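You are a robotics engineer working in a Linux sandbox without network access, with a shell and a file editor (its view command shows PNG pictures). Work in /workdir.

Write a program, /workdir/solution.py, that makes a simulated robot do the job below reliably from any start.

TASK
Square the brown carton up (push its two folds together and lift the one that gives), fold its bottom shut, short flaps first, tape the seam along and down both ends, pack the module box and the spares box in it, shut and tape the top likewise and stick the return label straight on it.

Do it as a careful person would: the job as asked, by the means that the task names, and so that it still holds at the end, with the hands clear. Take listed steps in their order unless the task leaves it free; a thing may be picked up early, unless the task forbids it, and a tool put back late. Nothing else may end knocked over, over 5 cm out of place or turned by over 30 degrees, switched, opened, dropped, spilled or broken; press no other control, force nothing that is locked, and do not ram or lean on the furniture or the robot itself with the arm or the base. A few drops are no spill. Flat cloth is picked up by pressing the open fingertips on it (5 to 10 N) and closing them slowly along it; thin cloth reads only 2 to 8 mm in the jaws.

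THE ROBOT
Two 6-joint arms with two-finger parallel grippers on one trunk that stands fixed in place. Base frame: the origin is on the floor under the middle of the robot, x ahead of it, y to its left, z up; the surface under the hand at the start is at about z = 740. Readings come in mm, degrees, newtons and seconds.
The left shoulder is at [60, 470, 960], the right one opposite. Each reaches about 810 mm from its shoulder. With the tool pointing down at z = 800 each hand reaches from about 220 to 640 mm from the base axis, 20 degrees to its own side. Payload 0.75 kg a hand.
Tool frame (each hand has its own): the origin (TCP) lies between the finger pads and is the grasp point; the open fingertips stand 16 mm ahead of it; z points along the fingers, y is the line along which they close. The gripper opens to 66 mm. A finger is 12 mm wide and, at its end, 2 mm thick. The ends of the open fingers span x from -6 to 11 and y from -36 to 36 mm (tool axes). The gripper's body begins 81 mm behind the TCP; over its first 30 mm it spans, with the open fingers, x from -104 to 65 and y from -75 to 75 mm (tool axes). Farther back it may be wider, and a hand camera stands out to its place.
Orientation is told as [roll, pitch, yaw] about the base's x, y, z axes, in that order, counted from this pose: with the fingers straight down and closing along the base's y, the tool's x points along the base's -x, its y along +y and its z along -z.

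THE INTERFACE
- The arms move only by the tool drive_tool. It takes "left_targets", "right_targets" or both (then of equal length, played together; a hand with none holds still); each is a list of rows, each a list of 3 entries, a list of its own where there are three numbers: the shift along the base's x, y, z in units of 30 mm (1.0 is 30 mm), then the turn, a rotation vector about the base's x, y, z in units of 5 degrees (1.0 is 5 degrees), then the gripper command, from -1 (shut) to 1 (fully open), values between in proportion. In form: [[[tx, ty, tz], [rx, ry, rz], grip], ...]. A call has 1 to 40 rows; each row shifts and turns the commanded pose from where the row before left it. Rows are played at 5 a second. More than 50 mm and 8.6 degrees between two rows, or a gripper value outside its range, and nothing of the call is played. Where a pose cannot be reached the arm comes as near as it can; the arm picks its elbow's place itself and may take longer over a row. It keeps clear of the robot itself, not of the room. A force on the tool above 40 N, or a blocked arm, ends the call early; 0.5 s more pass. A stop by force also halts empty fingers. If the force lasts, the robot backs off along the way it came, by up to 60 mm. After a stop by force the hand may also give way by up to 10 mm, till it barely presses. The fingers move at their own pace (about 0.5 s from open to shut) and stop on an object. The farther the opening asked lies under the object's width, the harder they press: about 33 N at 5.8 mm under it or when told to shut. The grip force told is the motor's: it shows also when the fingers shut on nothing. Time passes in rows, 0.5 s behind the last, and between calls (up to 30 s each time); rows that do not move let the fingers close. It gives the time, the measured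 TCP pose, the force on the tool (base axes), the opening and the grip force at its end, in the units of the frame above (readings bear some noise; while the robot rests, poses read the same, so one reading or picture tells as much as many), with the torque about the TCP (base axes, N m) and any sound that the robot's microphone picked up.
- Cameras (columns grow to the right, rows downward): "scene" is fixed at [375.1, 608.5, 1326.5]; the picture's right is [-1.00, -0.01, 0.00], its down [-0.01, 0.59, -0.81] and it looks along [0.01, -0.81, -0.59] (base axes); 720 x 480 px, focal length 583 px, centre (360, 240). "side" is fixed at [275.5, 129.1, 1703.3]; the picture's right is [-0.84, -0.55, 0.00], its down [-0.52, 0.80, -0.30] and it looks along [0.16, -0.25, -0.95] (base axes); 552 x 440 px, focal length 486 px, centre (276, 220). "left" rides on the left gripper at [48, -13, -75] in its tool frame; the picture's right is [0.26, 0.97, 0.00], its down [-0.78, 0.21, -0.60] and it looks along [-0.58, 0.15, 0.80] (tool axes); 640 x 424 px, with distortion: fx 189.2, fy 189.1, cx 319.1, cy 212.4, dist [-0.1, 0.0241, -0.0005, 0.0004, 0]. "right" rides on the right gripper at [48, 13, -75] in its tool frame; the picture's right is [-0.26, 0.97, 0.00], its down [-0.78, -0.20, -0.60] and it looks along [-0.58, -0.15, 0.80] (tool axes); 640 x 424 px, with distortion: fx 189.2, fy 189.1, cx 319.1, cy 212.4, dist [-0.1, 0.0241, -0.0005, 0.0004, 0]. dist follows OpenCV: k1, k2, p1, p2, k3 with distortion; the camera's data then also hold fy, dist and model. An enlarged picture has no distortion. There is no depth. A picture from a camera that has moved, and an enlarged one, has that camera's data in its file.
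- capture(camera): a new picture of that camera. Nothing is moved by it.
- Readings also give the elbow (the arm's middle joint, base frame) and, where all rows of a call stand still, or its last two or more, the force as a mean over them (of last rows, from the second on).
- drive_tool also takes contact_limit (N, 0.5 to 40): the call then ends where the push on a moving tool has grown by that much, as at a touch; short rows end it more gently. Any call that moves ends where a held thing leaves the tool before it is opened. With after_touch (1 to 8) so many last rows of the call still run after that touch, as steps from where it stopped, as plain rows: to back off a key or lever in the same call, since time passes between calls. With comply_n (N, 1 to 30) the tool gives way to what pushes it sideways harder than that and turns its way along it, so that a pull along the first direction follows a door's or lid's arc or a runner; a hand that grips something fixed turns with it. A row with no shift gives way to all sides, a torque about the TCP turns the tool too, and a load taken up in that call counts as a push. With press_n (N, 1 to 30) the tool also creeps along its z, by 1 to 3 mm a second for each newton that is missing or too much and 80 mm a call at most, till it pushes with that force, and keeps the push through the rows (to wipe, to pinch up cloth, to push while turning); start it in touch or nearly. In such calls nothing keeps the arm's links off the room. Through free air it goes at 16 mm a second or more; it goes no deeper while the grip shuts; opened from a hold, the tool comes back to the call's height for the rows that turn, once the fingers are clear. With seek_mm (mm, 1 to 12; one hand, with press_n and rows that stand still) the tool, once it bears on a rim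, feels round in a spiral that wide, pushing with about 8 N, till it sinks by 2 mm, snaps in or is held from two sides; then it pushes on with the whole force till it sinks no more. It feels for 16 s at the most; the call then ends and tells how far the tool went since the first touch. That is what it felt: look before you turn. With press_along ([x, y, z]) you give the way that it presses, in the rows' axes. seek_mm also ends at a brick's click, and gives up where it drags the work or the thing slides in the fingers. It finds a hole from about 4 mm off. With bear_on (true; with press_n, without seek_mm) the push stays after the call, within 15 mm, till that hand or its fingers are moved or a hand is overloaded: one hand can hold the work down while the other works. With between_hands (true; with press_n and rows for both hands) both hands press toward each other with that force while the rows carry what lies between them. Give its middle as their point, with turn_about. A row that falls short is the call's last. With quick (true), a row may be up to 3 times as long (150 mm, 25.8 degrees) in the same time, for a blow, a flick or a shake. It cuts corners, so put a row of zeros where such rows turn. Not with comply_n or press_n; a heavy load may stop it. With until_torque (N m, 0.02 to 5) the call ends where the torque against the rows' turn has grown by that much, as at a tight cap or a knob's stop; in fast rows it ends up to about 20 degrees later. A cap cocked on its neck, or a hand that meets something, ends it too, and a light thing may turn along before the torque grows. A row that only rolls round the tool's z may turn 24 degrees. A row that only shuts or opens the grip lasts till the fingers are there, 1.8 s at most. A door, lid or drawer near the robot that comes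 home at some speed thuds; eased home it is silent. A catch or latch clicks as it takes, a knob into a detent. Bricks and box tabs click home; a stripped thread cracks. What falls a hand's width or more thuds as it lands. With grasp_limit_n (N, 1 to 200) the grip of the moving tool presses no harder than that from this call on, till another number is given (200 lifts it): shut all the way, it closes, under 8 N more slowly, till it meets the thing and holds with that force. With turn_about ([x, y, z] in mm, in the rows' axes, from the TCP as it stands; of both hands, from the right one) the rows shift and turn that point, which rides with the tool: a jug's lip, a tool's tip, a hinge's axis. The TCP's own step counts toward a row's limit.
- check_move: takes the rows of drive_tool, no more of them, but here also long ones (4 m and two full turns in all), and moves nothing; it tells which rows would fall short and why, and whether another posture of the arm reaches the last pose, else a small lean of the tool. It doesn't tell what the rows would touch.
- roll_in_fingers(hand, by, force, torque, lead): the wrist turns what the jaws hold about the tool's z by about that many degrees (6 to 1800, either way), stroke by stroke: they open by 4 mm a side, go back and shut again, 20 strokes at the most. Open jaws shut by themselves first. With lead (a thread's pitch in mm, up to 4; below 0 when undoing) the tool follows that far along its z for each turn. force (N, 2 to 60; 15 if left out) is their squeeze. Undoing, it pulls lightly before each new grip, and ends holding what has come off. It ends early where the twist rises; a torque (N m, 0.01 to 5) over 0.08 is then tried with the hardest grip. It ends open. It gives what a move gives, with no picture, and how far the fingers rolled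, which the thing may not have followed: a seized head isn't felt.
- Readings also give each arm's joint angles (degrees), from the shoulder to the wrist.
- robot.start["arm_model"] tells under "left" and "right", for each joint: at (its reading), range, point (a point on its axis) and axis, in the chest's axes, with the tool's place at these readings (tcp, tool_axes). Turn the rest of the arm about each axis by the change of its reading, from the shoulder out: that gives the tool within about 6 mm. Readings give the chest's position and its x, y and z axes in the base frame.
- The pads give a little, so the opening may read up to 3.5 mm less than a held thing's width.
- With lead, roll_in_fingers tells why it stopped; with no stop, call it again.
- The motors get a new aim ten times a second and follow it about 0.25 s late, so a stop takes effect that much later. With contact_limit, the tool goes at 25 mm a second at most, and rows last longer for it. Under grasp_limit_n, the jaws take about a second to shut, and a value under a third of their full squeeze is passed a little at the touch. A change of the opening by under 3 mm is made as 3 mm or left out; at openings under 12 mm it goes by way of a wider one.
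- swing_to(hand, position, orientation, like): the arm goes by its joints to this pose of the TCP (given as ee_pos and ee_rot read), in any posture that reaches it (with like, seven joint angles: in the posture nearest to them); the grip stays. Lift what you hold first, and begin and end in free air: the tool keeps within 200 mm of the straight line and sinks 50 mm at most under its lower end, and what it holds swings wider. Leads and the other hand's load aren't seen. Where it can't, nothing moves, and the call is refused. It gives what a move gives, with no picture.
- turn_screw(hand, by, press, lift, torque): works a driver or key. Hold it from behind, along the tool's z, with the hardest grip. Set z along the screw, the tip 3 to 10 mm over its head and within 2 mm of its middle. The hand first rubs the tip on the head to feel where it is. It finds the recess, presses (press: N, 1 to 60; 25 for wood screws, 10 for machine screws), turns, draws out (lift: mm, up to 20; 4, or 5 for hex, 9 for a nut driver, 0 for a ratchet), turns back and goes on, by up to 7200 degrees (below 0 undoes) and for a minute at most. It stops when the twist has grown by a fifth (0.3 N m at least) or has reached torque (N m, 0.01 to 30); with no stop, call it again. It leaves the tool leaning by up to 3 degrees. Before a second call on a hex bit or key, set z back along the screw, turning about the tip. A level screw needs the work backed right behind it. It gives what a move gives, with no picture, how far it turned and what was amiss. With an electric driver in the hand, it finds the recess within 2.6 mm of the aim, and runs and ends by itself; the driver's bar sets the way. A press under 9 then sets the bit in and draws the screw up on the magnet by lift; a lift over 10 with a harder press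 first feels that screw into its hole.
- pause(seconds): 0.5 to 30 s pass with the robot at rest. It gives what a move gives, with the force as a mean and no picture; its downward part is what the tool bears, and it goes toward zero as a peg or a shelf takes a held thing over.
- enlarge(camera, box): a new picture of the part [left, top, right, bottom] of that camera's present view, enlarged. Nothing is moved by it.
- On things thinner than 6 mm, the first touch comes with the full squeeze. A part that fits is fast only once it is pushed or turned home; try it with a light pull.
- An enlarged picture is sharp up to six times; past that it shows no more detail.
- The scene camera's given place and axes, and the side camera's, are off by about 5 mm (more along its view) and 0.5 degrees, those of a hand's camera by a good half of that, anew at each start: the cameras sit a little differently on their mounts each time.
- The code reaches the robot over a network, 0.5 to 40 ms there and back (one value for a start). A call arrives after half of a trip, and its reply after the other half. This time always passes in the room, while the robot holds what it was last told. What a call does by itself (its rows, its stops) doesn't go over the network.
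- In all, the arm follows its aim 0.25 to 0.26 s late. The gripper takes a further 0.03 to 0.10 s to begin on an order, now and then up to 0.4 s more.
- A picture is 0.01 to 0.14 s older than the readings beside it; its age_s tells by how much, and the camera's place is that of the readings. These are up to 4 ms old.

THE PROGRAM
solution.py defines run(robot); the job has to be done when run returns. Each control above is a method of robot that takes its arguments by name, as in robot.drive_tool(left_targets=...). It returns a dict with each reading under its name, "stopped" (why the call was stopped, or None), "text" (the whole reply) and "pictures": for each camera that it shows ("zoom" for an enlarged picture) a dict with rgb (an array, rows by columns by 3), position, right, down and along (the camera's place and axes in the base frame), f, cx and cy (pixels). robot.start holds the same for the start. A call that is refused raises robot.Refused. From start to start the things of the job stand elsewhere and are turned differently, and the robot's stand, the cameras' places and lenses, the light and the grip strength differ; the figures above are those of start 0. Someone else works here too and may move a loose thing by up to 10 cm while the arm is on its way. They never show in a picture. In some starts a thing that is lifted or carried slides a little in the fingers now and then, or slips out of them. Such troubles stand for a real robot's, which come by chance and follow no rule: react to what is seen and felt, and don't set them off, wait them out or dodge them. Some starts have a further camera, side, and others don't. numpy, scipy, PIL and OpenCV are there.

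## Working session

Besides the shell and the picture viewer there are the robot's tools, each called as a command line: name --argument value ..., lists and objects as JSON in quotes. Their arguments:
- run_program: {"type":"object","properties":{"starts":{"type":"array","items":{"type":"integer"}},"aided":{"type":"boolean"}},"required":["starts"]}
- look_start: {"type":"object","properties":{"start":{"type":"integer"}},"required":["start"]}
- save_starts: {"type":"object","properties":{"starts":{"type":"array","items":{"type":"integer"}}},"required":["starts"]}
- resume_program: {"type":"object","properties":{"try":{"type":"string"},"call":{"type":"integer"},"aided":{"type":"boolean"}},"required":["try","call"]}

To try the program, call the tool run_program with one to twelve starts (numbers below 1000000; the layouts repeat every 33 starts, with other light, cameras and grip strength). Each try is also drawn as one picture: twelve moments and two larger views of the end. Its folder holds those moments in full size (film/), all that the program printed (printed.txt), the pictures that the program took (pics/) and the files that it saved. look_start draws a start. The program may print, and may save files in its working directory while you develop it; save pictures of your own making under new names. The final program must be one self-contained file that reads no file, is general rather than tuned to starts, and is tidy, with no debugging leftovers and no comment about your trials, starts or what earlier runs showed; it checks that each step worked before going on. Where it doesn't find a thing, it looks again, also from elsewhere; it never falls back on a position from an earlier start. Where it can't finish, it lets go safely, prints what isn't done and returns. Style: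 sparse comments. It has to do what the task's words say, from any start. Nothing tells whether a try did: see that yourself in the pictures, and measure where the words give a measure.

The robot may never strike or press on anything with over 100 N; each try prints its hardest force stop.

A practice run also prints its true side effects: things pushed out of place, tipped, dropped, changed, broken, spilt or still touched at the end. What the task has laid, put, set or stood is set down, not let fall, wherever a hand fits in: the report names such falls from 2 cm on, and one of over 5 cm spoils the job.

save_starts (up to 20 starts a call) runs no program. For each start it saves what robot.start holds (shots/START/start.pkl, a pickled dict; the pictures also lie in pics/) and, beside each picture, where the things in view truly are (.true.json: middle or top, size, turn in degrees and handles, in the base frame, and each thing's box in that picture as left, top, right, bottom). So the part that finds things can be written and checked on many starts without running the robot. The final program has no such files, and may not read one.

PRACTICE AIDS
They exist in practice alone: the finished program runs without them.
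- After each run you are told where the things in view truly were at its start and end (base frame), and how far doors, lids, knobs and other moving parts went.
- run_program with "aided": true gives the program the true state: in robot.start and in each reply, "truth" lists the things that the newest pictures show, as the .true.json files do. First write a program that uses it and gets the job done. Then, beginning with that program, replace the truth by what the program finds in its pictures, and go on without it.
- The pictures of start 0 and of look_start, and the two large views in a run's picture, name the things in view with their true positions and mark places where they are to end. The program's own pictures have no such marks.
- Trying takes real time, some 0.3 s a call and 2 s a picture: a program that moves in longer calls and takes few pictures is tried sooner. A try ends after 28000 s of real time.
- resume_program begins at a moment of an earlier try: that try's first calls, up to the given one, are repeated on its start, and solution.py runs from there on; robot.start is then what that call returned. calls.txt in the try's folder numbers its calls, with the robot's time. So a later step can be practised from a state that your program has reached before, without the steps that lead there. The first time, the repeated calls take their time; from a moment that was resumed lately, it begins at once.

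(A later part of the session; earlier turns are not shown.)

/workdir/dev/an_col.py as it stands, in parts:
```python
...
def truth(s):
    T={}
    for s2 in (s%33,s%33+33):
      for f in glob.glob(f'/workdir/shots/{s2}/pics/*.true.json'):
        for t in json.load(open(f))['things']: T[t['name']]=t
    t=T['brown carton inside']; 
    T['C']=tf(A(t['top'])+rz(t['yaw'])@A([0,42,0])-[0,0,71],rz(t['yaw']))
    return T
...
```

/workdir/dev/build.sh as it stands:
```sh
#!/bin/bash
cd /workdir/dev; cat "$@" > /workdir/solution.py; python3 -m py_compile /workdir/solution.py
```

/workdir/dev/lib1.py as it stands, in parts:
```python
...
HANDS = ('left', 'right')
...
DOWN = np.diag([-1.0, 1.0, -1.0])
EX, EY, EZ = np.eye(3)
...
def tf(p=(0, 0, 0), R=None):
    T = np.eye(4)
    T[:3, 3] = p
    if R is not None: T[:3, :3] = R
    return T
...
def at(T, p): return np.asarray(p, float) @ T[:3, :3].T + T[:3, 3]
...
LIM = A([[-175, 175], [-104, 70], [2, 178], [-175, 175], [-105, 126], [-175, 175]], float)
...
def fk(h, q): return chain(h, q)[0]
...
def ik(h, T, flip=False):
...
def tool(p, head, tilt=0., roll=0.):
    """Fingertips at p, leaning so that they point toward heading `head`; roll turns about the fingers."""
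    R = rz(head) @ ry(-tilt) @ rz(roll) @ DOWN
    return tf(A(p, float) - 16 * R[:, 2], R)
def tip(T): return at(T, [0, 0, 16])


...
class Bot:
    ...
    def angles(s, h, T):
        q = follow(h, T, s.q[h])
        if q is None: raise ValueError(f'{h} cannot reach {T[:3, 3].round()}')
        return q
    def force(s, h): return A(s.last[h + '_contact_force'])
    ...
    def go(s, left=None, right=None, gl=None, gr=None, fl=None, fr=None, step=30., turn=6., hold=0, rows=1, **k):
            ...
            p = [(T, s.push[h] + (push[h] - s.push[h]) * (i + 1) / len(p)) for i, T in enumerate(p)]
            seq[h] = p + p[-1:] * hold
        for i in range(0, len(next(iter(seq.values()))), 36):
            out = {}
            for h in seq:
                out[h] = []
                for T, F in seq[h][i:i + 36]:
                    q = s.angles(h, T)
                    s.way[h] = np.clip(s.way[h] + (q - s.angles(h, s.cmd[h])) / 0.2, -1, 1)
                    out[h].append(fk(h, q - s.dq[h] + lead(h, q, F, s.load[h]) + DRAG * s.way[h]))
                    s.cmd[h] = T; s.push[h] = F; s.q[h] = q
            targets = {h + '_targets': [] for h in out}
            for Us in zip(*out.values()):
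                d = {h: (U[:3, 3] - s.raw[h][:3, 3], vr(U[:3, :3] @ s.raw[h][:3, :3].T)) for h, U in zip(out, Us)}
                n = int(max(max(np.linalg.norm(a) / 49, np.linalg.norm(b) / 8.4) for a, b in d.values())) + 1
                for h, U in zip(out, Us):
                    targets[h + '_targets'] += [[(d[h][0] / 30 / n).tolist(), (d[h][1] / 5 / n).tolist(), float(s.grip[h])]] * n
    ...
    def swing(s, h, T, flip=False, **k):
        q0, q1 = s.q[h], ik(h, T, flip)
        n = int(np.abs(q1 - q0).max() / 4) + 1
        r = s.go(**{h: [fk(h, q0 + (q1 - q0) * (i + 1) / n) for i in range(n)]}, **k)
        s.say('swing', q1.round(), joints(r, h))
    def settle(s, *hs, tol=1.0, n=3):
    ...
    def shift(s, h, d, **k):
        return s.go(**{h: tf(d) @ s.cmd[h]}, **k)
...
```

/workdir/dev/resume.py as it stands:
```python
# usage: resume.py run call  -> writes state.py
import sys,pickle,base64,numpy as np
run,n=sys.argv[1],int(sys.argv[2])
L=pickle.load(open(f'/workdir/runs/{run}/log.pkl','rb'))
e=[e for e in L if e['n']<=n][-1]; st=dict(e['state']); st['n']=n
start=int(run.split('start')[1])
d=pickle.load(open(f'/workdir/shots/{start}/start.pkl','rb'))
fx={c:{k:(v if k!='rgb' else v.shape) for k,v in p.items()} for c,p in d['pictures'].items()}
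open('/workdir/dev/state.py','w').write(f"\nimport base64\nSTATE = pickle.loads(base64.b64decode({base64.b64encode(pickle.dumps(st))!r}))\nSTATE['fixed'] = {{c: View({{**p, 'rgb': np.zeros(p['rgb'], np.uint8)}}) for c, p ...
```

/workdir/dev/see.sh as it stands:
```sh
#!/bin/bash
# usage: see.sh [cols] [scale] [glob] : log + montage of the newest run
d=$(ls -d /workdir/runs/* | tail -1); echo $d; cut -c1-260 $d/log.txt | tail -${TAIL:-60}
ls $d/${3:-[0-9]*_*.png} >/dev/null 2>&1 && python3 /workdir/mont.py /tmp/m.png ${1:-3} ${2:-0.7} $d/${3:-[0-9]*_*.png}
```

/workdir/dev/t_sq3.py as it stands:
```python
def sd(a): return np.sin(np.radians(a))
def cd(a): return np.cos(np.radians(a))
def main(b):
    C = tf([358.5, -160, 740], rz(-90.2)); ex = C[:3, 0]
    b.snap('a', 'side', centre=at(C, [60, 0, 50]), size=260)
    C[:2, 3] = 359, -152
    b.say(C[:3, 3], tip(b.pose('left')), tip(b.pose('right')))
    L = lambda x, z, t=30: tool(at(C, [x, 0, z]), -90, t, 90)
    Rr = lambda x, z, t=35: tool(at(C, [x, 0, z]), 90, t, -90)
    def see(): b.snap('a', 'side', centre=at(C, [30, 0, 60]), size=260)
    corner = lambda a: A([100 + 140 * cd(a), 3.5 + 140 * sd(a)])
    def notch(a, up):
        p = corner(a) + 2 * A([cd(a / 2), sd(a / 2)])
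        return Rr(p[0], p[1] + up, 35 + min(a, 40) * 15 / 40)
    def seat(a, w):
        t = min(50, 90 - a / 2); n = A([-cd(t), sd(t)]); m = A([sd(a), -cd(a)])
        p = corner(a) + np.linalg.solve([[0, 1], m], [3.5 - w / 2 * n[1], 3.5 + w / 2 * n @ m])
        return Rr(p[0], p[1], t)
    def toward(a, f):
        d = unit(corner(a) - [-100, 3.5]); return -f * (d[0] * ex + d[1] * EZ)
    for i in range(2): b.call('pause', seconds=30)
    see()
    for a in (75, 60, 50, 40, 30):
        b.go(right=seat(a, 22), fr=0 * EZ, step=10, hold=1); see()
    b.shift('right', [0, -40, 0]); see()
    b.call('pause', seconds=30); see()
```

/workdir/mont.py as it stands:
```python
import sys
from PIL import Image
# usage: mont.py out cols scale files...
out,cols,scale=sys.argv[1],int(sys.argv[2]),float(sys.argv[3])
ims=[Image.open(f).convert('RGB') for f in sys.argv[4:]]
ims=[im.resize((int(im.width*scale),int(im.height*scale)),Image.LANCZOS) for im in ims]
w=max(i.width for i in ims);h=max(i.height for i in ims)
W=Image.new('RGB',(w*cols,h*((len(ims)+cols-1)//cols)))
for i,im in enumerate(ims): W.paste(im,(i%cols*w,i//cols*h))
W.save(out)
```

resume_program --try "031_start28" --call 31 --aided true

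```text
start 28: the program ran to its end; ended at 129 s after 18 calls; force stops 0; side effects: rc carton left is still touched; rc module is still touched; picture: runs/032_start28/film.png
truly, at the start (base frame, mm): brown carton middle [359.0, -160.0, 742.0], turned -90.0 degrees; module box middle [288.0, 29.0, 755.0], turned 1.0 degrees; brown carton inside top [317.0, -160.0, 813.0], turned -90.0 degrees; spares box middle [296.0, 159.0, 756.0], turned -97.0 degrees; return label middle [446.0, 105.0, 815.0], turned -68.0 degrees; label feeder middle [477.0, 117.0, 777.0], turned -68.0 degrees; brown carton back wall middle [358.0, -300.0, 751.0], turned to 178.0 degrees (shut 90.0, open 0.0); brown carton left wall middle [359.0, -130.0, 748.0], turned to 2.0 degrees (shut 90.0, open 0.0); brown carton back bottom flap middle [274.0, -300.0, 751.0], turned to 0.0 degrees (shut 90.0, open 0.0); brown carton back top flap middle [442.0, -301.0, 751.0], turned to 0.0 degrees (shut 90.0, open 0.0); brown carton right wall middle [358.0, -330.0, 744.0], turned to 2.0 degrees (shut 90.0, open 0.0); brown carton front bottom flap middle [275.0, -160.0, 742.0], turned to 0.0 degrees (shut 90.0, open 0.0); brown carton left bottom flap middle [279.0, -130.0, 748.0], turned to 0.0 degrees (shut 90.0, open 0.0); power socket middle [325.0, 310.0, 749.0], turned 3.0 degrees; guide pin middle [390.0, 310.0, 753.0], turned -87.0 degrees; brown carton front top flap middle [443.0, -161.0, 742.0], turned to 0.0 degrees (shut 90.0, open 0.0)
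truly, at the end (base frame, mm): brown carton middle [361.0, -143.0, 742.0], turned -90.0 degrees; module box middle [288.0, 32.0, 755.0], turned 2.0 degrees; brown carton inside top [319.0, -144.0, 814.0], turned -90.0 degrees; spares box middle [296.0, 159.0, 756.0], turned -97.0 degrees; return label middle [446.0, 105.0, 815.0], turned -68.0 degrees; brown carton left wall middle [361.0, -100.0, 785.0], turned to 34.1 degrees (shut 90.0, open 0.0); brown carton left bottom flap middle [281.0, -101.0, 785.0], turned to 0.0 degrees (shut 90.0, open 0.0); brown carton left top flap middle [441.0, -100.0, 785.0], turned to 0.0 degrees (shut 90.0, open 0.0); brown carton right wall middle [362.0, -302.0, 781.0], turned to 34.1 degrees (shut 90.0, open 0.0); brown carton right bottom flap middle [282.0, -303.0, 781.0], turned to -0.0 degrees (shut 90.0, open 0.0); brown carton right top flap middle [442.0, -302.0, 781.0], turned to -0.0 degrees (shut 90.0, open 0.0); brown carton front bottom flap middle [277.0, -144.0, 742.0], turned to -0.0 degrees (shut 90.0, open 0.0); brown carton back wall middle [362.0, -259.0, 824.0], turned to 145.9 degrees (shut 90.0, open 0.0); brown carton back bottom flap middle [278.0, -260.0, 824.0], turned to 0.0 degrees (shut 90.0, open 0.0); brown carton back top flap middle [446.0, -259.0, 824.0], turned to 0.0 degrees (shut 90.0, open 0.0); label feeder middle [477.0, 117.0, 777.0], turned -68.0 degrees
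truly, parts that move: brown carton back wall turns from 90 (shut) to 0 (open) degrees: 178 at the start, 88.7 to 178 on the way, 145.9 at the end; brown carton left wall turns from 90 (shut) to 0 (open) degrees: 2 at the start, 2 to 91.3 on the way, 34.1 at the end; brown carton back bottom flap turns from 90 (shut) to 0 (open) degrees: 0 at the start, 0 to 0 on the way, 0 at the end; brown carton back top flap turns from 90 (shut) to 0 (open) degrees: 0 at the start, 0 to 0 on the way, 0 at the end; brown carton right wall turns from 90 (shut) to 0 (open) degrees: 2 at the start, 2 to 91.3 on the way, 34.1 at the end; brown carton front bottom flap turns from 90 (shut) to 0 (open) degrees: 0 at the start, 0 to 0 on the way, -0 at the end; brown carton left bottom flap turns from 90 (shut) to 0 (open) degrees: 0 at the start, 0 to 0 on the way, 0 at the end; brown carton front top flap turns from 90 (shut) to 0 (open) degrees: 0 at the start, 0 to 0.1 on the way, 0.1 at the end
```

```bash
cd /workdir/dev; ./see.sh 4 0.6
```

```text
/workdir/runs/032_start28
[32] TRUE C[ 359 -147  745] y-89 t2 bb=0 bt=0 fb=0 ft=0 lb=0 lt=0 lw=91 rb=-0 rt=-0 rw=91
[32] [ 359. -152.  740.] [357.45961081 -44.97292199 743.67469522] [ 357.89576936 -256.77839401  875.83982183]
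[35] TRUE C[ 360 -145  746] y-89 t1 bb=0 bt=0 fb=-0 ft=0 lb=0 lt=0 lw=90 rb=-0 rt=-0 rw=90
[36] r [ 360 -283 875] e[ 1 -2 1] 1d F[0 0 4] w22.0
[37] TRUE C[ 358 -145  746] y-90 t2 bb=0 bt=0 fb=-0 ft=0 lb=0 lt=0 lw=78 rb=-0 rt=-0 rw=78
[38] r [ 358 -313 861] e[-1 -1 1] 0d F[-2 -0 4] w22.0
[39] TRUE C[ 359 -144  744] y-89 t1 bb=0 bt=0 fb=-0 ft=0 lb=0 lt=0 lw=66 rb=-0 rt=-0 rw=66
[40] r [ 361 -333 848] e[ 3 -5 3] 1d F[ 2 -1 7] w22.2
[41] TRUE C[ 359 -144  744] y-89 t1 bb=0 bt=0 fb=-0 ft=0 lb=0 lt=0 lw=56 rb=-0 rw=56
[42] r [ 361 -351 832] e[ 3 -9 4] 2d F[-4 -8 11] w22.2
[43] TRUE C[ 359 -143  744] y-89 t1 bb=0 bt=0 fb=-0 ft=0 lb=0 lt=0 lw=46 rb=-0 rt=-0 rw=46
[44] r [ 365 -366 812] e[ 7 -16  4] 2d F[ -8 -12 12] w21.8
[45] TRUE C[ 361 -142  744] y-89 t1 bb=0 bt=0 fb=-0 ft=0 lb=0 lt=0 lw=35 rb=-0 rt=-0 rw=35
[46] r [ 359 -393 810] e[ 0 -3 1] 0d F[-5 2 4] w22.0
[47] TRUE C[ 361 -143  742] y-90 t0 bb=0 bt=0 fb=-0 ft=0 lb=0 lt=0 lw=34 rb=-0 rw=34
[49] TRUE C[ 361 -143  742] y-90 t0 bb=0 bt=0 fb=-0 ft=0 lb=0 lt=0 lw=34 rb=-0 rt=-0 rw=34
```

```bash
cd /workdir/dev; python3 - <<'E'
s=open('t_sq3.py').read()
i=s.index("    for i in range(2): b.call")
s=s[:i].replace("359, -152","359, -148")+'''    b.go(right=tf([0, 0, -3]) @ seat(90, 22), fr=-1 * ex - 12 * EZ, step=3, rows=4, hold=1); see()
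    b.go(left=L(-112, 4, 40), fl=[0, 0, 0], hold=2); see()
    b.go(left=[L(-125, 20, 40), L(-160, 90, 40)]); see()
    F = lambda a, r=45, z=65: tool(at(C, [-101.75 + r * sd(a) - 5 * cd(a), -44 - r * cd(a) - 5 * sd(a), z]), -65, 58, 0)
    b.go(left=[tf([0, 60, 30]) @ F(-10), F(-10)]); see()
    for top in (45, 90, 120):
        b.go(left=[F(a, 45 if a < 95 else 35) for a in range(0, top + 1, 15)], step=10, hold=1); see()
        b.go(left=[F(a) for a in range(min(top, 90), -11, -15)], step=10, hold=1); see()
'''
open('t_sq4.py','w').write(s)
E
./build.sh lib1.py state.py t_sq4.py
```

```text
(no output)
```

resume_program --try "031_start28" --call 31 --aided true

```text
start 28: the program ran to its end; ended at 55 s after 21 calls; force stops 0; side effects: rc carton right is still touched; rc carton back is still touched; picture: runs/033_start28/film.png
truly, at the start (base frame, mm): brown carton middle [359.0, -160.0, 742.0], turned -90.0 degrees; module box middle [288.0, 29.0, 755.0], turned 1.0 degrees; brown carton inside top [317.0, -160.0, 813.0], turned -90.0 degrees; spares box middle [296.0, 159.0, 756.0], turned -97.0 degrees; return label middle [446.0, 105.0, 815.0], turned -68.0 degrees; label feeder middle [477.0, 117.0, 777.0], turned -68.0 degrees; brown carton back wall middle [358.0, -300.0, 751.0], turned to 178.0 degrees (shut 90.0, open 0.0); brown carton left wall middle [359.0, -130.0, 748.0], turned to 2.0 degrees (shut 90.0, open 0.0); brown carton back bottom flap middle [274.0, -300.0, 751.0], turned to 0.0 degrees (shut 90.0, open 0.0); brown carton back top flap middle [442.0, -301.0, 751.0], turned to 0.0 degrees (shut 90.0, open 0.0); brown carton right wall middle [358.0, -330.0, 744.0], turned to 2.0 degrees (shut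 90.0, open 0.0); brown carton front bottom flap middle [275.0, -160.0, 742.0], turned to 0.0 degrees (shut 90.0, open 0.0); brown carton left bottom flap middle [279.0, -130.0, 748.0], turned to 0.0 degrees (shut 90.0, open 0.0); power socket middle [325.0, 310.0, 749.0], turned 3.0 degrees; guide pin middle [390.0, 310.0, 753.0], turned -87.0 degrees; brown carton front top flap middle [443.0, -161.0, 742.0], turned to 0.0 degrees (shut 90.0, open 0.0)
truly, at the end (base frame, mm): brown carton middle [362.0, -145.0, 742.0], turned -91.0 degrees; module box middle [288.0, 43.0, 755.0], turned 5.0 degrees; spares box middle [296.0, 159.0, 756.0], turned -97.0 degrees; return label middle [446.0, 105.0, 815.0], turned -68.0 degrees; brown carton right wall middle [361.0, -242.0, 814.0], turned to 94.1 degrees (shut 90.0, open 0.0); brown carton right bottom flap middle [281.0, -241.0, 813.0], turned to -0.0 degrees (shut 90.0, open 0.0); brown carton right top flap middle [441.0, -243.0, 813.0], turned to -0.0 degrees (shut 90.0, open 0.0); brown carton left bottom flap middle [283.0, -38.0, 813.0], turned to 0.0 degrees (shut 90.0, open 0.0); brown carton back wall middle [362.0, -135.0, 885.0], turned to 85.9 degrees (shut 90.0, open 0.0); brown carton back bottom flap middle [279.0, -134.0, 885.0], turned to 0.0 degrees (shut 90.0, open 0.0); brown carton back top flap middle [446.0, -136.0, 885.0], turned to 0.0 degrees (shut 90.0, open 0.0); brown carton left wall middle [363.0, -38.0, 813.0], turned to 94.1 degrees (shut 90.0, open 0.0); brown carton front bottom flap middle [278.0, -145.0, 742.0], turned to 0.0 degrees (shut 90.0, open 0.0); brown carton left top flap middle [443.0, -39.0, 813.0], turned to 0.0 degrees (shut 90.0, open 0.0); label feeder middle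 [477.0, 117.0, 777.0], turned -68.0 degrees; power socket middle [325.0, 310.0, 749.0], turned 3.0 degrees
truly, parts that move: brown carton back wall turns from 90 (shut) to 0 (open) degrees: 178 at the start, 85.9 to 178 on the way, 85.9 at the end; brown carton left wall turns from 90 (shut) to 0 (open) degrees: 2 at the start, 2 to 94.1 on the way, 94.1 at the end; brown carton back bottom flap turns from 90 (shut) to 0 (open) degrees: 0 at the start, 0 to 0 on the way, 0 at the end; brown carton back top flap turns from 90 (shut) to 0 (open) degrees: 0 at the start, 0 to 0 on the way, 0 at the end; brown carton right wall turns from 90 (shut) to 0 (open) degrees: 2 at the start, 2 to 94.1 on the way, 94.1 at the end; brown carton front bottom flap turns from 90 (shut) to 0 (open) degrees: 0 at the start, 0 to 0 on the way, 0 at the end; brown carton left bottom flap turns from 90 (shut) to 0 (open) degrees: 0 at the start, 0 to 0 on the way, 0 at the end; brown carton front top flap turns from 90 (shut) to 0 (open) degrees: 0 at the start, 0 to 0 on the way, 0 at the end
```

```bash
cd /workdir/dev; ./see.sh 4 0.6
```

```text
/workdir/runs/033_start28
[32] TRUE C[ 359 -147  745] y-89 t2 bb=0 bt=0 fb=0 lb=0 lt=0 lw=91 rb=-0 rt=-0 rw=91
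[32] [ 359. -148.  740.] [357.45961081 -44.97292199 743.67469522] [ 357.89576936 -256.77839401  875.83982183]
[33] r [ 359 -252 875] e[ 0 -8 -1] 1d F[-11 -12 20] w23.5
[34] TRUE C[ 362 -146  745] y-91 t2 bb=0 bt=0 fb=0 lb=0 lt=0 lw=93 rb=-0 rt=-0 rw=93
[35] l [360 -35 744] e[ 1 1 -0] 0d F[ 6 -10 -3] w0.0
[36] TRUE C[ 362 -146  742] y-91 t0 bb=0 bt=0 fb=0 lb=0 lt=0 lw=94 rb=-0 rt=-0 rw=94
[37] l [360 15 822] e[ 1 3 -8] 1d F[ 6 -9 -7] w0.0
[38] TRUE C[ 362 -146  742] y-91 t0 bb=0 bt=0 fb=0 lb=0 lt=0 lw=94 rb=-0 rt=-0 rw=94
[39] l [278 31 831] e[ 6 64 26] 4d F[ 2 -4 -0] w0.0 left hand out of reach, approached as far as the arm can: row 13 (row 13: joint 4, 6 at its end (1 is at the shoulder); short by 6.0 mm and 3.0 degree
[40] TRUE C[ 362 -145  742] y-91 t0 bb=0 bt=0 fb=0 lb=0 lt=0 lw=94 rb=-0 rt=-0 rw=94
[41] l [276 20 833] e[-4 95 28] 3d F[-2 8 3] w0.0 left hand out of reach, approached as far as the arm can: row 3 (row 3: joint 4, 6 at its end (1 is at the shoulder); short by 7.0 mm and 1.0 degrees)
[42] TRUE C[ 362 -145  742] y-91 t0 bb=0 bt=0 fb=0 lb=0 lt=0 lw=94 rb=-0 rt=-0 rw=94
[43] l [264 55 829] e[-6 96 24] 3d F[ 3 -7 -8] w0.0
[44] TRUE C[ 362 -145  742] y-91 t0 bb=0 bt=0 fb=0 lb=0 lt=0 lw=94 rb=-0 rt=-0 rw=94
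[45] l [304  3 832] e[-6 94 27] 3d F[-4 7 3] w0.0
[46] TRUE C[ 362 -145  742] y-91 t0 bb=0 bt=0 fb=0 lb=0 lt=0 lw=94 rb=-0 rt=-0 rw=94
[47] l [264 55 830] e[-6 96 25] 4d F[ 3 -7 -7] w0.0
[48] TRUE C[ 362 -145  742] y-91 t0 bb=0 bt=0 fb=0 lb=0 lt=0 lw=94 rb=-0 rt=-0 rw=94
[49] l [323 17 834] e[-5 96 29] 3d F[-5 5 3] w0.0
[50] TRUE C[ 362 -145  742] y-91 t0 bb=0 bt=0 fb=0 lb=0 lt=0 lw=94 rb=-0 rt=-0 rw=94
[51] l [265 55 829] e[-6 96 24] 4d F[ 3 -7 -7] w0.0
[52] TRUE C[ 362 -145  742] y-91 t0 bb=0 bt=0 fb=0 lb=0 lt=0 lw=94 rb=-0 rt=-0 rw=94
```

```bash
cd /workdir/dev; cat > /tmp/a.py <<'E'
exec(open('/workdir/dev/lib1.py').read())
L=pickle.load(open('/workdir/runs/033_start28/log.pkl','rb'))
print([e for e in L if e['n']==38][0]['r']['left_joint angles'])
for head in (-90,-65,-45):
  for tilt in (40,58):
    for roll in (0,90):
      print(head,tilt,roll,[ik('left',tool(p,head,tilt,roll)).round() for p in ([270,20,830],[272,-40,805],[335,-85,805])])
E
python3 /tmp/a.py
```

```text
[46.7, 31.4, 0.0, 99.2, 56.7, 30.5, 1.1]
-90 40 0 [array([ 56.,  22., 114.,  69.,  23., -95.]), array([ 60.,  33., 102.,  64.,  21., -86.]), array([ 57.,  43.,  80.,  46.,  29., -69.])]
-90 40 90 [array([ 56.,  22., 114.,  69.,  23.,  -5.]), array([ 60.,  33., 102.,  64.,  21.,   4.]), array([57., 43., 80., 46., 29., 21.])]
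-90 58 0 [array([  52.,   26.,  123.,  120.,   37., -149.]), array([  57.,   36.,  111.,  123.,   33., -147.]), array([  54.,   44.,   91.,  103.,   31., -126.])]
-90 58 90 [array([ 52.,  26., 123., 120.,  37., -59.]), array([ 57.,  36., 111., 123.,  33., -57.]), array([ 54.,  44.,  91., 103.,  31., -36.])]
-65 40 0 [array([ 65.,  20., 119.,   1.,   1.,  -1.]), array([ 68.,  31., 105., -28.,   4.,  30.]), array([63., 40., 86.,  5., 13., -6.])]
-65 40 90 [array([ 65.,  20., 119.,   1.,   1.,  89.]), array([ 68.,  31., 105., -28.,   4., 120.]), array([63., 40., 86.,  5., 13., 84.])]
-65 58 0 [array([  65.,   24.,  129.,  180.,   31., -180.]), array([  69.,   33.,  116., -173.,   27.,  176.]), array([  63.,   41.,   99.,  175.,   18., -176.])]
-65 58 90 [array([ 65.,  24., 129., 180.,  31., -90.]), array([  69.,   33.,  116., -173.,   27.,  -94.]), array([ 63.,  41.,  99., 175.,  18., -86.])]
-45 40 0 [array([ 72.,  22., 116., -72.,  18.,  93.]), array([ 75.,  33., 102., -64.,  21.,  85.]), array([ 69.,  42.,  83., -42.,  23.,  59.])]
-45 40 90 [array([  72.,   22.,  116.,  -72.,   18., -177.]), array([ 75.,  33., 102., -64.,  21., 175.]), array([ 69.,  42.,  83., -42.,  23., 149.])]
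-45 58 0 [array([  76.,   25.,  125., -130.,   35.,  154.]), array([  78.,   36.,  111., -123.,   33.,  147.]), array([  71.,   43.,   95., -119.,   25.,  136.])]
-45 58 90 [array([  76.,   25.,  125., -130.,   35., -116.]), array([  78.,   36.,  111., -123.,   33., -123.]), array([  71.,   43.,   95., -119.,   25., -134.])]
```

```bash
cd /workdir/dev; python3 - <<'E'
s=open('t_sq4.py').read()
i=s.index("    b.go(right=tf([0, 0, -3])")
j=s.index("    F = lambda")
s=s[:i].replace("359, -148","362, -145")+s[j:]
s=s.replace("    b.go(left=[tf([0, 60, 30]) @ F(-10), F(-10)]); see()","    b.shift('left', [-30, 30, 30]); b.swing('left', tf([0, 60, 30]) @ F(-10), True); b.go(left=F(-10)); b.settle('left'); see()")
open('t_sq5.py','w').write(s)
E
python3 resume.py 033_start28 38; ./build.sh lib1.py state.py t_sq5.py
```

```text
(no output)
```

resume_program --try "033_start28" --call 38 --aided true

```text
start 28: the program ran to its end; ended at 61 s after 20 calls; force stops 0; side effects: rc carton right is still touched; rc carton back is still touched; picture: runs/034_start28/film.png
truly, at the start (base frame, mm): brown carton middle [359.0, -160.0, 742.0], turned -90.0 degrees; module box middle [288.0, 29.0, 755.0], turned 1.0 degrees; brown carton inside top [317.0, -160.0, 813.0], turned -90.0 degrees; spares box middle [296.0, 159.0, 756.0], turned -97.0 degrees; return label middle [446.0, 105.0, 815.0], turned -68.0 degrees; label feeder middle [477.0, 117.0, 777.0], turned -68.0 degrees; brown carton back wall middle [358.0, -300.0, 751.0], turned to 178.0 degrees (shut 90.0, open 0.0); brown carton left wall middle [359.0, -130.0, 748.0], turned to 2.0 degrees (shut 90.0, open 0.0); brown carton back bottom flap middle [274.0, -300.0, 751.0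], turned to 0.0 degrees (shut 90.0, open 0.0); brown carton back top flap middle [442.0, -301.0, 751.0], turned to 0.0 degrees (shut 90.0, open 0.0); brown carton right wall middle [358.0, -330.0, 744.0], turned to 2.0 degrees (shut 90.0, open 0.0); brown carton front bottom flap middle [275.0, -160.0, 742.0], turned to 0.0 degrees (shut 90.0, open 0.0); brown carton left bottom flap middle [279.0, -130.0, 748.0], turned to 0.0 degrees (shut 90.0, open 0.0); power socket middle [325.0, 310.0, 749.0], turned 3.0 degrees; guide pin middle [390.0, 310.0, 753.0], turned -87.0 degrees; brown carton front top flap middle [443.0, -161.0, 742.0], turned to 0.0 degrees (shut 90.0, open 0.0)
truly, at the end (base frame, mm): brown carton middle [404.0, -156.0, 742.0], turned -110.0 degrees; module box middle [288.0, 43.0, 755.0], turned 5.0 degrees; spares box middle [296.0, 159.0, 756.0], turned -97.0 degrees; return label middle [446.0, 105.0, 815.0], turned -68.0 degrees; brown carton right wall middle [371.0, -246.0, 814.0], turned to 94.5 degrees (shut 90.0, open 0.0); brown carton left bottom flap middle [365.0, -44.0, 815.0], turned to 27.1 degrees (shut 90.0, open 0.0); brown carton right bottom flap middle [296.0, -218.0, 813.0], turned to -0.0 degrees (shut 90.0, open 0.0); brown carton right top flap middle [446.0, -274.0, 813.0], turned to -0.0 degrees (shut 90.0, open 0.0); brown carton back wall middle [408.0, -145.0, 885.0], turned to 85.5 degrees (shut 90.0, open 0.0); brown carton back bottom flap middle [329.0, -116.0, 886.0], turned to -1.3 degrees (shut 90.0, open 0.0); brown carton front bottom flap middle [326.0, -126.0, 742.0], turned to 0.0 degrees (shut 90.0, open 0.0); brown carton back top flap middle [487.0, -174.0, 885.0], turned to 0.0 degrees (shut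 90.0, open 0.0); brown carton left wall middle [441.0, -55.0, 813.0], turned to 94.5 degrees (shut 90.0, open 0.0); brown carton left top flap middle [516.0, -83.0, 813.0], turned to 0.0 degrees (shut 90.0, open 0.0); label feeder middle [477.0, 117.0, 777.0], turned -68.0 degrees; power socket middle [325.0, 310.0, 749.0], turned 3.0 degrees
truly, parts that move: brown carton back wall turns from 90 (shut) to 0 (open) degrees: 178 at the start, 84.3 to 178 on the way, 85.5 at the end; brown carton left wall turns from 90 (shut) to 0 (open) degrees: 2 at the start, 2 to 95.7 on the way, 94.5 at the end; brown carton back bottom flap turns from 90 (shut) to 0 (open) degrees: 0 at the start, -3.3 to 0 on the way, -1.3 at the end; brown carton back top flap turns from 90 (shut) to 0 (open) degrees: 0 at the start, 0 to 0 on the way, 0 at the end; brown carton right wall turns from 90 (shut) to 0 (open) degrees: 2 at the start, 2 to 95.7 on the way, 94.5 at the end; brown carton front bottom flap turns from 90 (shut) to 0 (open) degrees: 0 at the start, 0 to 0 on the way, 0 at the end; brown carton left bottom flap turns from 90 (shut) to 0 (open) degrees: 0 at the start, 0 to 57 on the way, 27.1 at the end; brown carton front top flap turns from 90 (shut) to 0 (open) degrees: 0 at the start, 0 to 0 on the way, 0 at the end
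```

```bash
cd /workdir/dev; ./see.sh 4 0.6
```

```text
/workdir/runs/034_start28
[39] TRUE C[ 362 -146  742] y-91 t0 bb=0 bt=0 fb=0 lb=0 lt=0 lw=94 rb=-0 rt=-0 rw=94
[39] [ 362. -145.  740.] [360.09951787  14.89506173 822.21318542] [ 358.94518561 -245.77711866  874.8905913 ]
[40] l [331 45 854] e[ 2 3 -6] 1d F[ 7 -7 -5] w0.0
[41] l [275 34 832] e[-0 4 -3] 1d F[ 0 -3 3] w0.0
[41] swing [ 63.  22. 130.  -3. -31.   1.] [ 63.3  21.6 131.9  -2.1 -32.2  -0.2]
[42] l [273 -27 803] e[-2 3 -2] 0d F[-3 8 4] w0.0
[43] l [275 -30 804] e[-0 -0 -1] 0d F[-2 7 2] w0.0
[44] l [277 -29 804] e[ 2 1 -1] 0d F[ 1 -3 0] w0.0
[45] l [276 -29 804] e[ 1 1 -1] 0d F[ 1 -4 2] w0.0
[46] TRUE C[ 362 -145  742] y-91 t0 bb=0 bt=0 fb=0 lb=0 lt=0 lw=94 rb=-0 rt=-0 rw=94
[47] l [278 -70 803] e[-5 2 -2] 1d F[-8 13 4] w0.0
[48] TRUE C[ 362 -147  742] y-89 t0 bb=-0 blue tape gun[ 513 -564  769] y6.0 t0 bt=0 fb=0 lb=39 lt=0 lw=94 rb=-0 rt=-0 rw=94
[49] l [274 -36 802] e[ 1 2 -3] 1d F[ 3 -8 -8] w0.0
[50] TRUE C[ 362 -147  742] y-90 t0 bb=-0 bt=0 fb=0 lb=17 lt=0 lw=94 rb=-0 rt=-0 rw=94
[51] l [306 -90 806] e[-7 -2 1] 1d F[-9 11 6] w0.0
[52] TRUE C[ 382 -153  742] y-99 t0 bb=-3 blue tape gun[ 513 -564  769] y6.0 t0 bt=0 fb=0 lb=57 lt=0 lw=95 rb=-0 rt=-0 rw=95
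[53] l [275 -36 802] e[ 2 2 -3] 1d F[ 2 -9 -7] w0.0
[54] TRUE C[ 383 -153  742] y-99 t0 bb=-1 bt=0 fb=0 lb=27 lt=0 lw=96 rb=-0 rt=-0 rw=96
[55] l [328 -77 809] e[-3 -1 4] 1d F[-4 4 2] w0.0
[56] TRUE C[ 404 -156  742] y-110 t0 bb=-1 blue tape gun[ 513 -564  769] y6.0 t0 bt=0 fb=0 lb=40 lt=0 lw=94 rb=-0 rt=-0 rw=94
[57] l [275 -36 802] e[ 1 2 -3] 1d F[ 4 -9 -9] w0.0
[58] TRUE C[ 404 -156  742] y-110 t0 bb=-1 bt=0 fb=0 lb=27 lt=0 lw=94 rb=-0 rt=-0 rw=94
```

```bash
cd /workdir/dev; python3 - <<'E'
s=open('t_sq5.py').read()
i=s.index("    F = lambda")
s=s[:i]+'''    P = lambda x, z: tool(at(C, [x, 0, z]), -90, 25, 0)
    b.go(left=L(-170, 190, 30)); b.swing('left', P(-10, 190)); b.go(left=P(-10, 155), gl=1); b.settle('left')
    b.go(left=P(-10, 146), step=5); b.go(fl=-14 * EZ, rows=3, hold=1); see()
    b.go(right=tf([0, -50, 40]) @ b.cmd['right'], fr=0 * EZ)
    b.go(left=P(0, 146), step=3); see()
    def F(a, r=45, z=50):
        return tool(at(C, [101.75 - r * sd(a) + 5 * cd(a), -44 - r * cd(a) - 5 * sd(a), z]), 60 - 30 * np.clip(a, 0, 120) / 120, 58, 0)
    b.swing('right', tf([0, -60, 50]) @ F(-10), True, gr=-1); b.go(right=F(-10)); b.settle('right'); see()
    for top in (60, 90):
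        b.go(right=[F(a) for a in range(0, top + 1, 15)], step=10, hold=1); see()
        b.go(right=[F(a) for a in range(min(top, 90), -11, -15)], step=10, hold=1); see()
    b.go(right=tf([0, -40, 20]) @ F(-10))
    def G(a, r=45):
        return tool(at(C, [50, -48 - r * cd(a) - 4 * sd(a), 145.25 - r * sd(a) + 4 * cd(a)]), 45, 40, 0)
    b.go(right=[tf([0, -40, 140]) @ F(-10), G(-30)])
    for a in (0, 10, 20, 35, 50):
        b.go(right=G(a), step=8, hold=1); see()
'''
open('t_sq6.py','w').write(s)
E
./build.sh lib1.py state.py t_sq6.py
```

```text
(no output)
```

resume_program --try "033_start28" --call 38 --aided true

```text
start 28: the program crashed; ended at 35 s after 2 calls; force stops 0; side effects: rc carton right is still touched; rc carton back is still touched; picture: runs/035_start28/film.png
truly, at the start (base frame, mm): brown carton middle [359.0, -160.0, 742.0], turned -90.0 degrees; module box middle [288.0, 29.0, 755.0], turned 1.0 degrees; brown carton inside top [317.0, -160.0, 813.0], turned -90.0 degrees; spares box middle [296.0, 159.0, 756.0], turned -97.0 degrees; return label middle [446.0, 105.0, 815.0], turned -68.0 degrees; label feeder middle [477.0, 117.0, 777.0], turned -68.0 degrees; brown carton back wall middle [358.0, -300.0, 751.0], turned to 178.0 degrees (shut 90.0, open 0.0); brown carton left wall middle [359.0, -130.0, 748.0], turned to 2.0 degrees (shut 90.0, open 0.0); brown carton back bottom flap middle [274.0, -300.0, 751.0], turned to 0.0 degrees (shut 90.0, open 0.0); brown carton back top flap middle [442.0, -301.0, 751.0], turned to 0.0 degrees (shut 90.0, open 0.0); brown carton right wall middle [358.0, -330.0, 744.0], turned to 2.0 degrees (shut 90.0, open 0.0); brown carton front bottom flap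 middle [275.0, -160.0, 742.0], turned to 0.0 degrees (shut 90.0, open 0.0); brown carton left bottom flap middle [279.0, -130.0, 748.0], turned to 0.0 degrees (shut 90.0, open 0.0); power socket middle [325.0, 310.0, 749.0], turned 3.0 degrees; guide pin middle [390.0, 310.0, 753.0], turned -87.0 degrees; brown carton front top flap middle [443.0, -161.0, 742.0], turned to 0.0 degrees (shut 90.0, open 0.0)
truly, at the end (base frame, mm): brown carton middle [362.0, -145.0, 742.0], turned -91.0 degrees; module box middle [288.0, 43.0, 755.0], turned 5.0 degrees; spares box middle [296.0, 159.0, 756.0], turned -97.0 degrees; return label middle [446.0, 105.0, 815.0], turned -68.0 degrees; brown carton right wall middle [361.0, -243.0, 814.0], turned to 93.8 degrees (shut 90.0, open 0.0); brown carton right bottom flap middle [281.0, -242.0, 813.0], turned to -0.0 degrees (shut 90.0, open 0.0); brown carton right top flap middle [441.0, -244.0, 813.0], turned to -0.0 degrees (shut 90.0, open 0.0); brown carton back wall middle [362.0, -136.0, 885.0], turned to 86.2 degrees (shut 90.0, open 0.0); brown carton left wall middle [363.0, -39.0, 813.0], turned to 93.8 degrees (shut 90.0, open 0.0); brown carton back bottom flap middle [278.0, -135.0, 885.0], turned to 0.0 degrees (shut 90.0, open 0.0); brown carton back top flap middle [446.0, -137.0, 885.0], turned to 0.0 degrees (shut 90.0, open 0.0); brown carton left bottom flap middle [283.0, -38.0, 813.0], turned to 0.0 degrees (shut 90.0, open 0.0); brown carton left top flap middle [443.0, -40.0, 813.0], turned to 0.0 degrees (shut 90.0, open 0.0); brown carton front bottom flap middle [278.0, -145.0, 742.0], turned to 0.0 degrees (shut 90.0, open 0.0); label feeder middle [477.0, 117.0, 777.0], turned -68.0 degrees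; guide pin middle [390.0, 310.0, 753.0], turned -87.0 degrees
truly, parts that move: brown carton back wall turns from 90 (shut) to 0 (open) degrees: 178 at the start, 86.2 to 178 on the way, 86.2 at the end; brown carton left wall turns from 90 (shut) to 0 (open) degrees: 2 at the start, 2 to 93.8 on the way, 93.8 at the end; brown carton back bottom flap turns from 90 (shut) to 0 (open) degrees: 0 at the start, 0 to 0 on the way, 0 at the end; brown carton back top flap turns from 90 (shut) to 0 (open) degrees: 0 at the start, 0 to 0 on the way, 0 at the end; brown carton right wall turns from 90 (shut) to 0 (open) degrees: 2 at the start, 2 to 93.8 on the way, 93.8 at the end; brown carton front bottom flap turns from 90 (shut) to 0 (open) degrees: 0 at the start, 0 to 0 on the way, 0 at the end; brown carton left bottom flap turns from 90 (shut) to 0 (open) degrees: 0 at the start, 0 to 0 on the way, 0 at the end; brown carton front top flap turns from 90 (shut) to 0 (open) degrees: 0 at the start, 0 to 0 on the way, 0 at the end
Traceback (most recent call last):
  File "solution.py", line 246, in run
    try: main(b)
         ~~~~^^^
  File "solution.py", line 285, in main
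    b.go(left=L(-170, 190, 30)); b.swing('left', P(-10, 190)); b.go(left=P(-10, 155), gl=1); b.settle('left')
                                 ~~~~~~~^^^^^^^^^^^^^^^^^^^^^
  File "solution.py", line 226, in swing
    n = int(np.abs(q1 - q0).max() / 4) + 1
                   ~~~^~~~
TypeError: unsupported operand type(s) for -: 'NoneType' and 'float'
```

```bash
cd /workdir/dev; ./see.sh 4 0.6
```

```text
/workdir/runs/035_start28
[39] TRUE C[ 362 -146  742] y-91 t0 bb=0 bt=0 fb=0 lb=0 lt=0 lw=94 rb=-0 rt=-0 rw=94
[39] [ 362. -145.  740.] [360.09951787  14.89506173 822.21318542] [ 358.94518561 -245.77711866  874.8905913 ]
[40] l [364 29 923] e[ 1 4 -7] 1d F[ 1 -1 -6] w0.0
```

```bash
cd /workdir/dev; python3 - <<'E'
s=open('lib1.py').read()
s=s.replace('''        if q is None: raise ValueError(f'{h} cannot reach {T[:3, 3].round()}')
''','''        if q is None: raise ValueError(f'{h} cannot reach {tip(T).round()}')
''')
s=s.replace('''                    s.way[h] = np.clip(s.way[h] + (q''','''                    if min((q - LIM[:, 0]).min(), (LIM[:, 1] - q).min()) < 1 or np.abs(q - s.q[h]).max() > 35: s.say('LIMIT', h, tip(T).round(), q.round())
                    s.way[h] = np.clip(s.way[h] + (q''')
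s=s.replace("        q0, q1 = s.q[h], ik(h, T, flip)\n","        q0, q1 = s.q[h], ik(h, T, flip)\n        if q1 is None: raise ValueError(f'{h} cannot reach {tip(T).round()}')\n")
open('lib1.py','w').write(s)
E
cat > dry.py <<'E'
# usage: dry.py run call : dry run of solution.py from that moment (reach and joint limits only)
import sys,pickle,os,traceback
os.makedirs('/tmp/dry',exist_ok=True); os.chdir('/tmp/dry')
g={}; exec(open('/workdir/solution.py').read(),g); globals().update(g)
if sys.argv[1].isdigit():
    start=pickle.load(open(f'/workdir/shots/{sys.argv[1]}/start.pkl','rb')); truth={}
    import glob
    for f in glob.glob(f'/workdir/shots/{sys.argv[1]}/pics/*.true.json'): truth.update({t['name']:t for t in json.load(open(f))['things']})
else:
    L=[e for e in pickle.load(open(f'/workdir/runs/{sys.argv[1]}/log.pkl','rb')) if e['n']<=int(sys.argv[2])]
    start=dict(L[-1]['r']); truth={}
    for e in L: truth.update({t['name']:t for t in e['r'].get('truth',[])})
    start['pictures']=pickle.load(open(f"/workdir/shots/{sys.argv[1].split('start')[1]}/start.pkl",'rb'))['pictures']
class R: pass
r=R(); r.start=start
def call(s,name,**k):
    s.n+=1; o=dict(s.last); o['stopped']=None; o['truth']=list(truth.values())
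    for h in HANDS:
        q=s.q[h]-s.dq[h]; T=fk(h,q)
        o[h+'_ee_pos']=T[:3,3]; o[h+'_ee_rot']=Rot.from_matrix(T[:3,:3]@DOWN).as_euler('xyz',degrees=True); o[h+'_joint angles']=np.insert(q,2,0)
        o[h+'_gripper_width']=33*(1+s.grip[h])
    o['pictures']={'x':start['pictures']['scene']}
    s.last=o; return o
Bot.call=call; Bot.save=lambda s:None
n=[0]
def say(s,*a):
    if a[0] in('LIMIT','swing','HIT') and n[0]<25: n[0]+=1; print(f'[{s.n}]',*a)
Bot.say=say
try: g['run'](r); print('dry ok')
except Exception as e: print(''.join(traceback.format_exc().splitlines(True)[3:]))
E
sed -i "s/P = lambda x, z: tool(at(C, \[x, 0, z\]), -90, 25, 0)/P = lambda x, z: tool(at(C, [x, 0, z]), -70, 38, 0)/; s/P(-10, 190)/P(-30, 180)/; s/P(-10, /P(-20, /g; s/P(0, 146)/P(-10, 146)/" t_sq6.py; ./build.sh lib1.py state.py t_sq6.py; python3 dry.py 033_start28 38
```

```text
         ~~~~~~~~^^^
  File "<string>", line 248, in run
  File "<string>", line 272, in main
  File "/workdir/dev/dry.py", line 27, in say
    if a[0] in('LIMIT','swing','HIT') and n[0]<25: n[0]+=1; print(f'[{s.n}]',*a)
       ^^^^^^^^^^^^^^^^^^^^^^^^^^^^^^
ValueError: The truth value of an array with more than one element is ambiguous. Use a.any() or a.all()
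```

```bash
cd /workdir/dev; sed -i "s/if a\[0\] in(/if str(a[0]) in(/" dry.py; python3 dry.py 033_start28 38
```

```text
[41] swing [ 61.  39.  64.   9.  40. -14.] [ 60.94597064  38.05761848  65.06451797   9.38928621  38.36621847 -15.50467655]
[49] swing [ -4.   6. 168. -67. -55.   7.] [ -3.15044821   5.87670126 167.92487341 -68.88541979 -55.74975606   5.77254923]
[60] LIMIT right [ 276. -221.  916.] [  49.  -21.  151. -178.   -6.  179.]
[60] LIMIT right [ 277. -195.  911.] [  56.  -15.  144. -212.  -14.  220.]
[61] LIMIT right [ 274. -195.  904.] [  57.  -14.  145. -218.  -12.  226.]
[61] LIMIT right [ 272. -195.  897.] [  57.  -13.  146. -225.  -11.  234.]
[61] LIMIT right [ 269. -195.  889.] [  58.  -12.  147. -235.  -10.  244.]
[61] LIMIT right [ 269. -195.  889.] [  58.  -12.  147. -235.  -10.  244.]
[63] LIMIT right [ 269. -195.  881.] [  58.  -11.  147. -245.   -9.  255.]
[63] LIMIT right [ 269. -195.  881.] [  58.  -11.  147. -245.   -9.  255.]
[65] LIMIT right [ 270. -195.  874.] [  58.   -9.  148. -259.   -8.  268.]
[65] LIMIT right [ 270. -195.  874.] [  58.   -9.  148. -259.   -8.  268.]
[67] LIMIT right [ 272. -195.  868.] [  57.   -8.  148. -269.   -8.  279.]
[67] LIMIT right [ 275. -195.  863.] [  57.   -6.  148. -281.   -8.  290.]
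[67] LIMIT right [ 275. -195.  863.] [  57.   -6.  148. -281.   -8.  290.]
[69] LIMIT right [ 278. -195.  858.] [  56.   -5.  148. -292.   -7.  300.]
[69] LIMIT right [ 282. -195.  853.] [  55.   -3.  148. -302.   -8.  310.]
[69] LIMIT right [ 282. -195.  853.] [  55.   -3.  148. -302.   -8.  310.]
dry ok
```

```bash
cd /workdir/dev; sed -i "s/4 \* cd(a)\]), 45, 40, 0)/4 * cd(a)]), 45, 56, 0)/" t_sq6.py; ./build.sh lib1.py state.py t_sq6.py; python3 dry.py 033_start28 38
```

```text
[41] swing [ 61.  39.  64.   9.  40. -14.] [ 60.94597064  38.05761848  65.06451797   9.38928621  38.36621847 -15.50467655]
[49] swing [ -4.   6. 168. -67. -55.   7.] [ -3.15044821   5.87670126 167.92487341 -68.88541979 -55.74975606   5.77254923]
[60] LIMIT right [ 276. -221.  916.] [ 49. -20. 159.   2. -16.  -1.]
dry ok
```

resume_program --try "033_start28" --call 38 --aided true

```text
start 28: the program ran to its end; ended at 73 s after 37 calls; force stops 0; side effects: rc carton back is still touched; rc carton back bottom is still touched; picture: runs/036_start28/film.png
truly, at the start (base frame, mm): brown carton middle [359.0, -160.0, 742.0], turned -90.0 degrees; module box middle [288.0, 29.0, 755.0], turned 1.0 degrees; brown carton inside top [317.0, -160.0, 813.0], turned -90.0 degrees; spares box middle [296.0, 159.0, 756.0], turned -97.0 degrees; return label middle [446.0, 105.0, 815.0], turned -68.0 degrees; label feeder middle [477.0, 117.0, 777.0], turned -68.0 degrees; brown carton back wall middle [358.0, -300.0, 751.0], turned to 178.0 degrees (shut 90.0, open 0.0); brown carton left wall middle [359.0, -130.0, 748.0], turned to 2.0 degrees (shut 90.0, open 0.0); brown carton back bottom flap middle [274.0, -300.0, 751.0], turned to 0.0 degrees (shut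 90.0, open 0.0); brown carton back top flap middle [442.0, -301.0, 751.0], turned to 0.0 degrees (shut 90.0, open 0.0); brown carton right wall middle [358.0, -330.0, 744.0], turned to 2.0 degrees (shut 90.0, open 0.0); brown carton front bottom flap middle [275.0, -160.0, 742.0], turned to 0.0 degrees (shut 90.0, open 0.0); brown carton left bottom flap middle [279.0, -130.0, 748.0], turned to 0.0 degrees (shut 90.0, open 0.0); power socket middle [325.0, 310.0, 749.0], turned 3.0 degrees; guide pin middle [390.0, 310.0, 753.0], turned -87.0 degrees; brown carton front top flap middle [443.0, -161.0, 742.0], turned to 0.0 degrees (shut 90.0, open 0.0)
truly, at the end (base frame, mm): brown carton middle [377.0, -144.0, 742.0], turned -88.0 degrees; module box middle [288.0, 43.0, 755.0], turned 5.0 degrees; brown carton inside top [335.0, -145.0, 813.0], turned -88.0 degrees; spares box middle [296.0, 159.0, 756.0], turned -97.0 degrees; return label middle [446.0, 105.0, 815.0], turned -68.0 degrees; brown carton back bottom flap middle [293.0, -141.0, 882.0], turned to 5.7 degrees (shut 90.0, open 0.0); brown carton back wall middle [376.0, -138.0, 885.0], turned to 87.7 degrees (shut 90.0, open 0.0); brown carton back top flap middle [460.0, -135.0, 885.0], turned to 0.0 degrees (shut 90.0, open 0.0); brown carton left wall middle [373.0, -39.0, 813.0], turned to 92.3 degrees (shut 90.0, open 0.0); brown carton right bottom flap middle [308.0, -222.0, 813.0], turned to 40.8 degrees (shut 90.0, open 0.0); brown carton left bottom flap middle [293.0, -42.0, 813.0], turned to 0.0 degrees (shut 90.0, open 0.0); brown carton left top flap middle [453.0, -36.0, 813.0], turned to 0.0 degrees (shut 90.0, open 0.0); brown carton right wall middle [380.0, -242.0, 814.0], turned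 to 92.3 degrees (shut 90.0, open 0.0); brown carton front bottom flap middle [293.0, -147.0, 742.0], turned to 0.0 degrees (shut 90.0, open 0.0); brown carton right top flap middle [460.0, -239.0, 814.0], turned to -0.0 degrees (shut 90.0, open 0.0); brown carton front top flap middle [460.0, -140.0, 742.0], turned to 0.1 degrees (shut 90.0, open 0.0)
truly, parts that move: brown carton back wall turns from 90 (shut) to 0 (open) degrees: 178 at the start, 85.3 to 178 on the way, 87.7 at the end; brown carton left wall turns from 90 (shut) to 0 (open) degrees: 2 at the start, 2 to 94.7 on the way, 92.3 at the end; brown carton back bottom flap turns from 90 (shut) to 0 (open) degrees: 0 at the start, 0 to 6 on the way, 5.7 at the end; brown carton back top flap turns from 90 (shut) to 0 (open) degrees: 0 at the start, 0 to 0 on the way, 0 at the end; brown carton right wall turns from 90 (shut) to 0 (open) degrees: 2 at the start, 2 to 94.7 on the way, 92.3 at the end; brown carton front bottom flap turns from 90 (shut) to 0 (open) degrees: 0 at the start, 0 to 0 on the way, 0 at the end; brown carton left bottom flap turns from 90 (shut) to 0 (open) degrees: 0 at the start, 0 to 0 on the way, 0 at the end; brown carton front top flap turns from 90 (shut) to 0 (open) degrees: 0 at the start, 0 to 0.1 on the way, 0.1 at the end
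```

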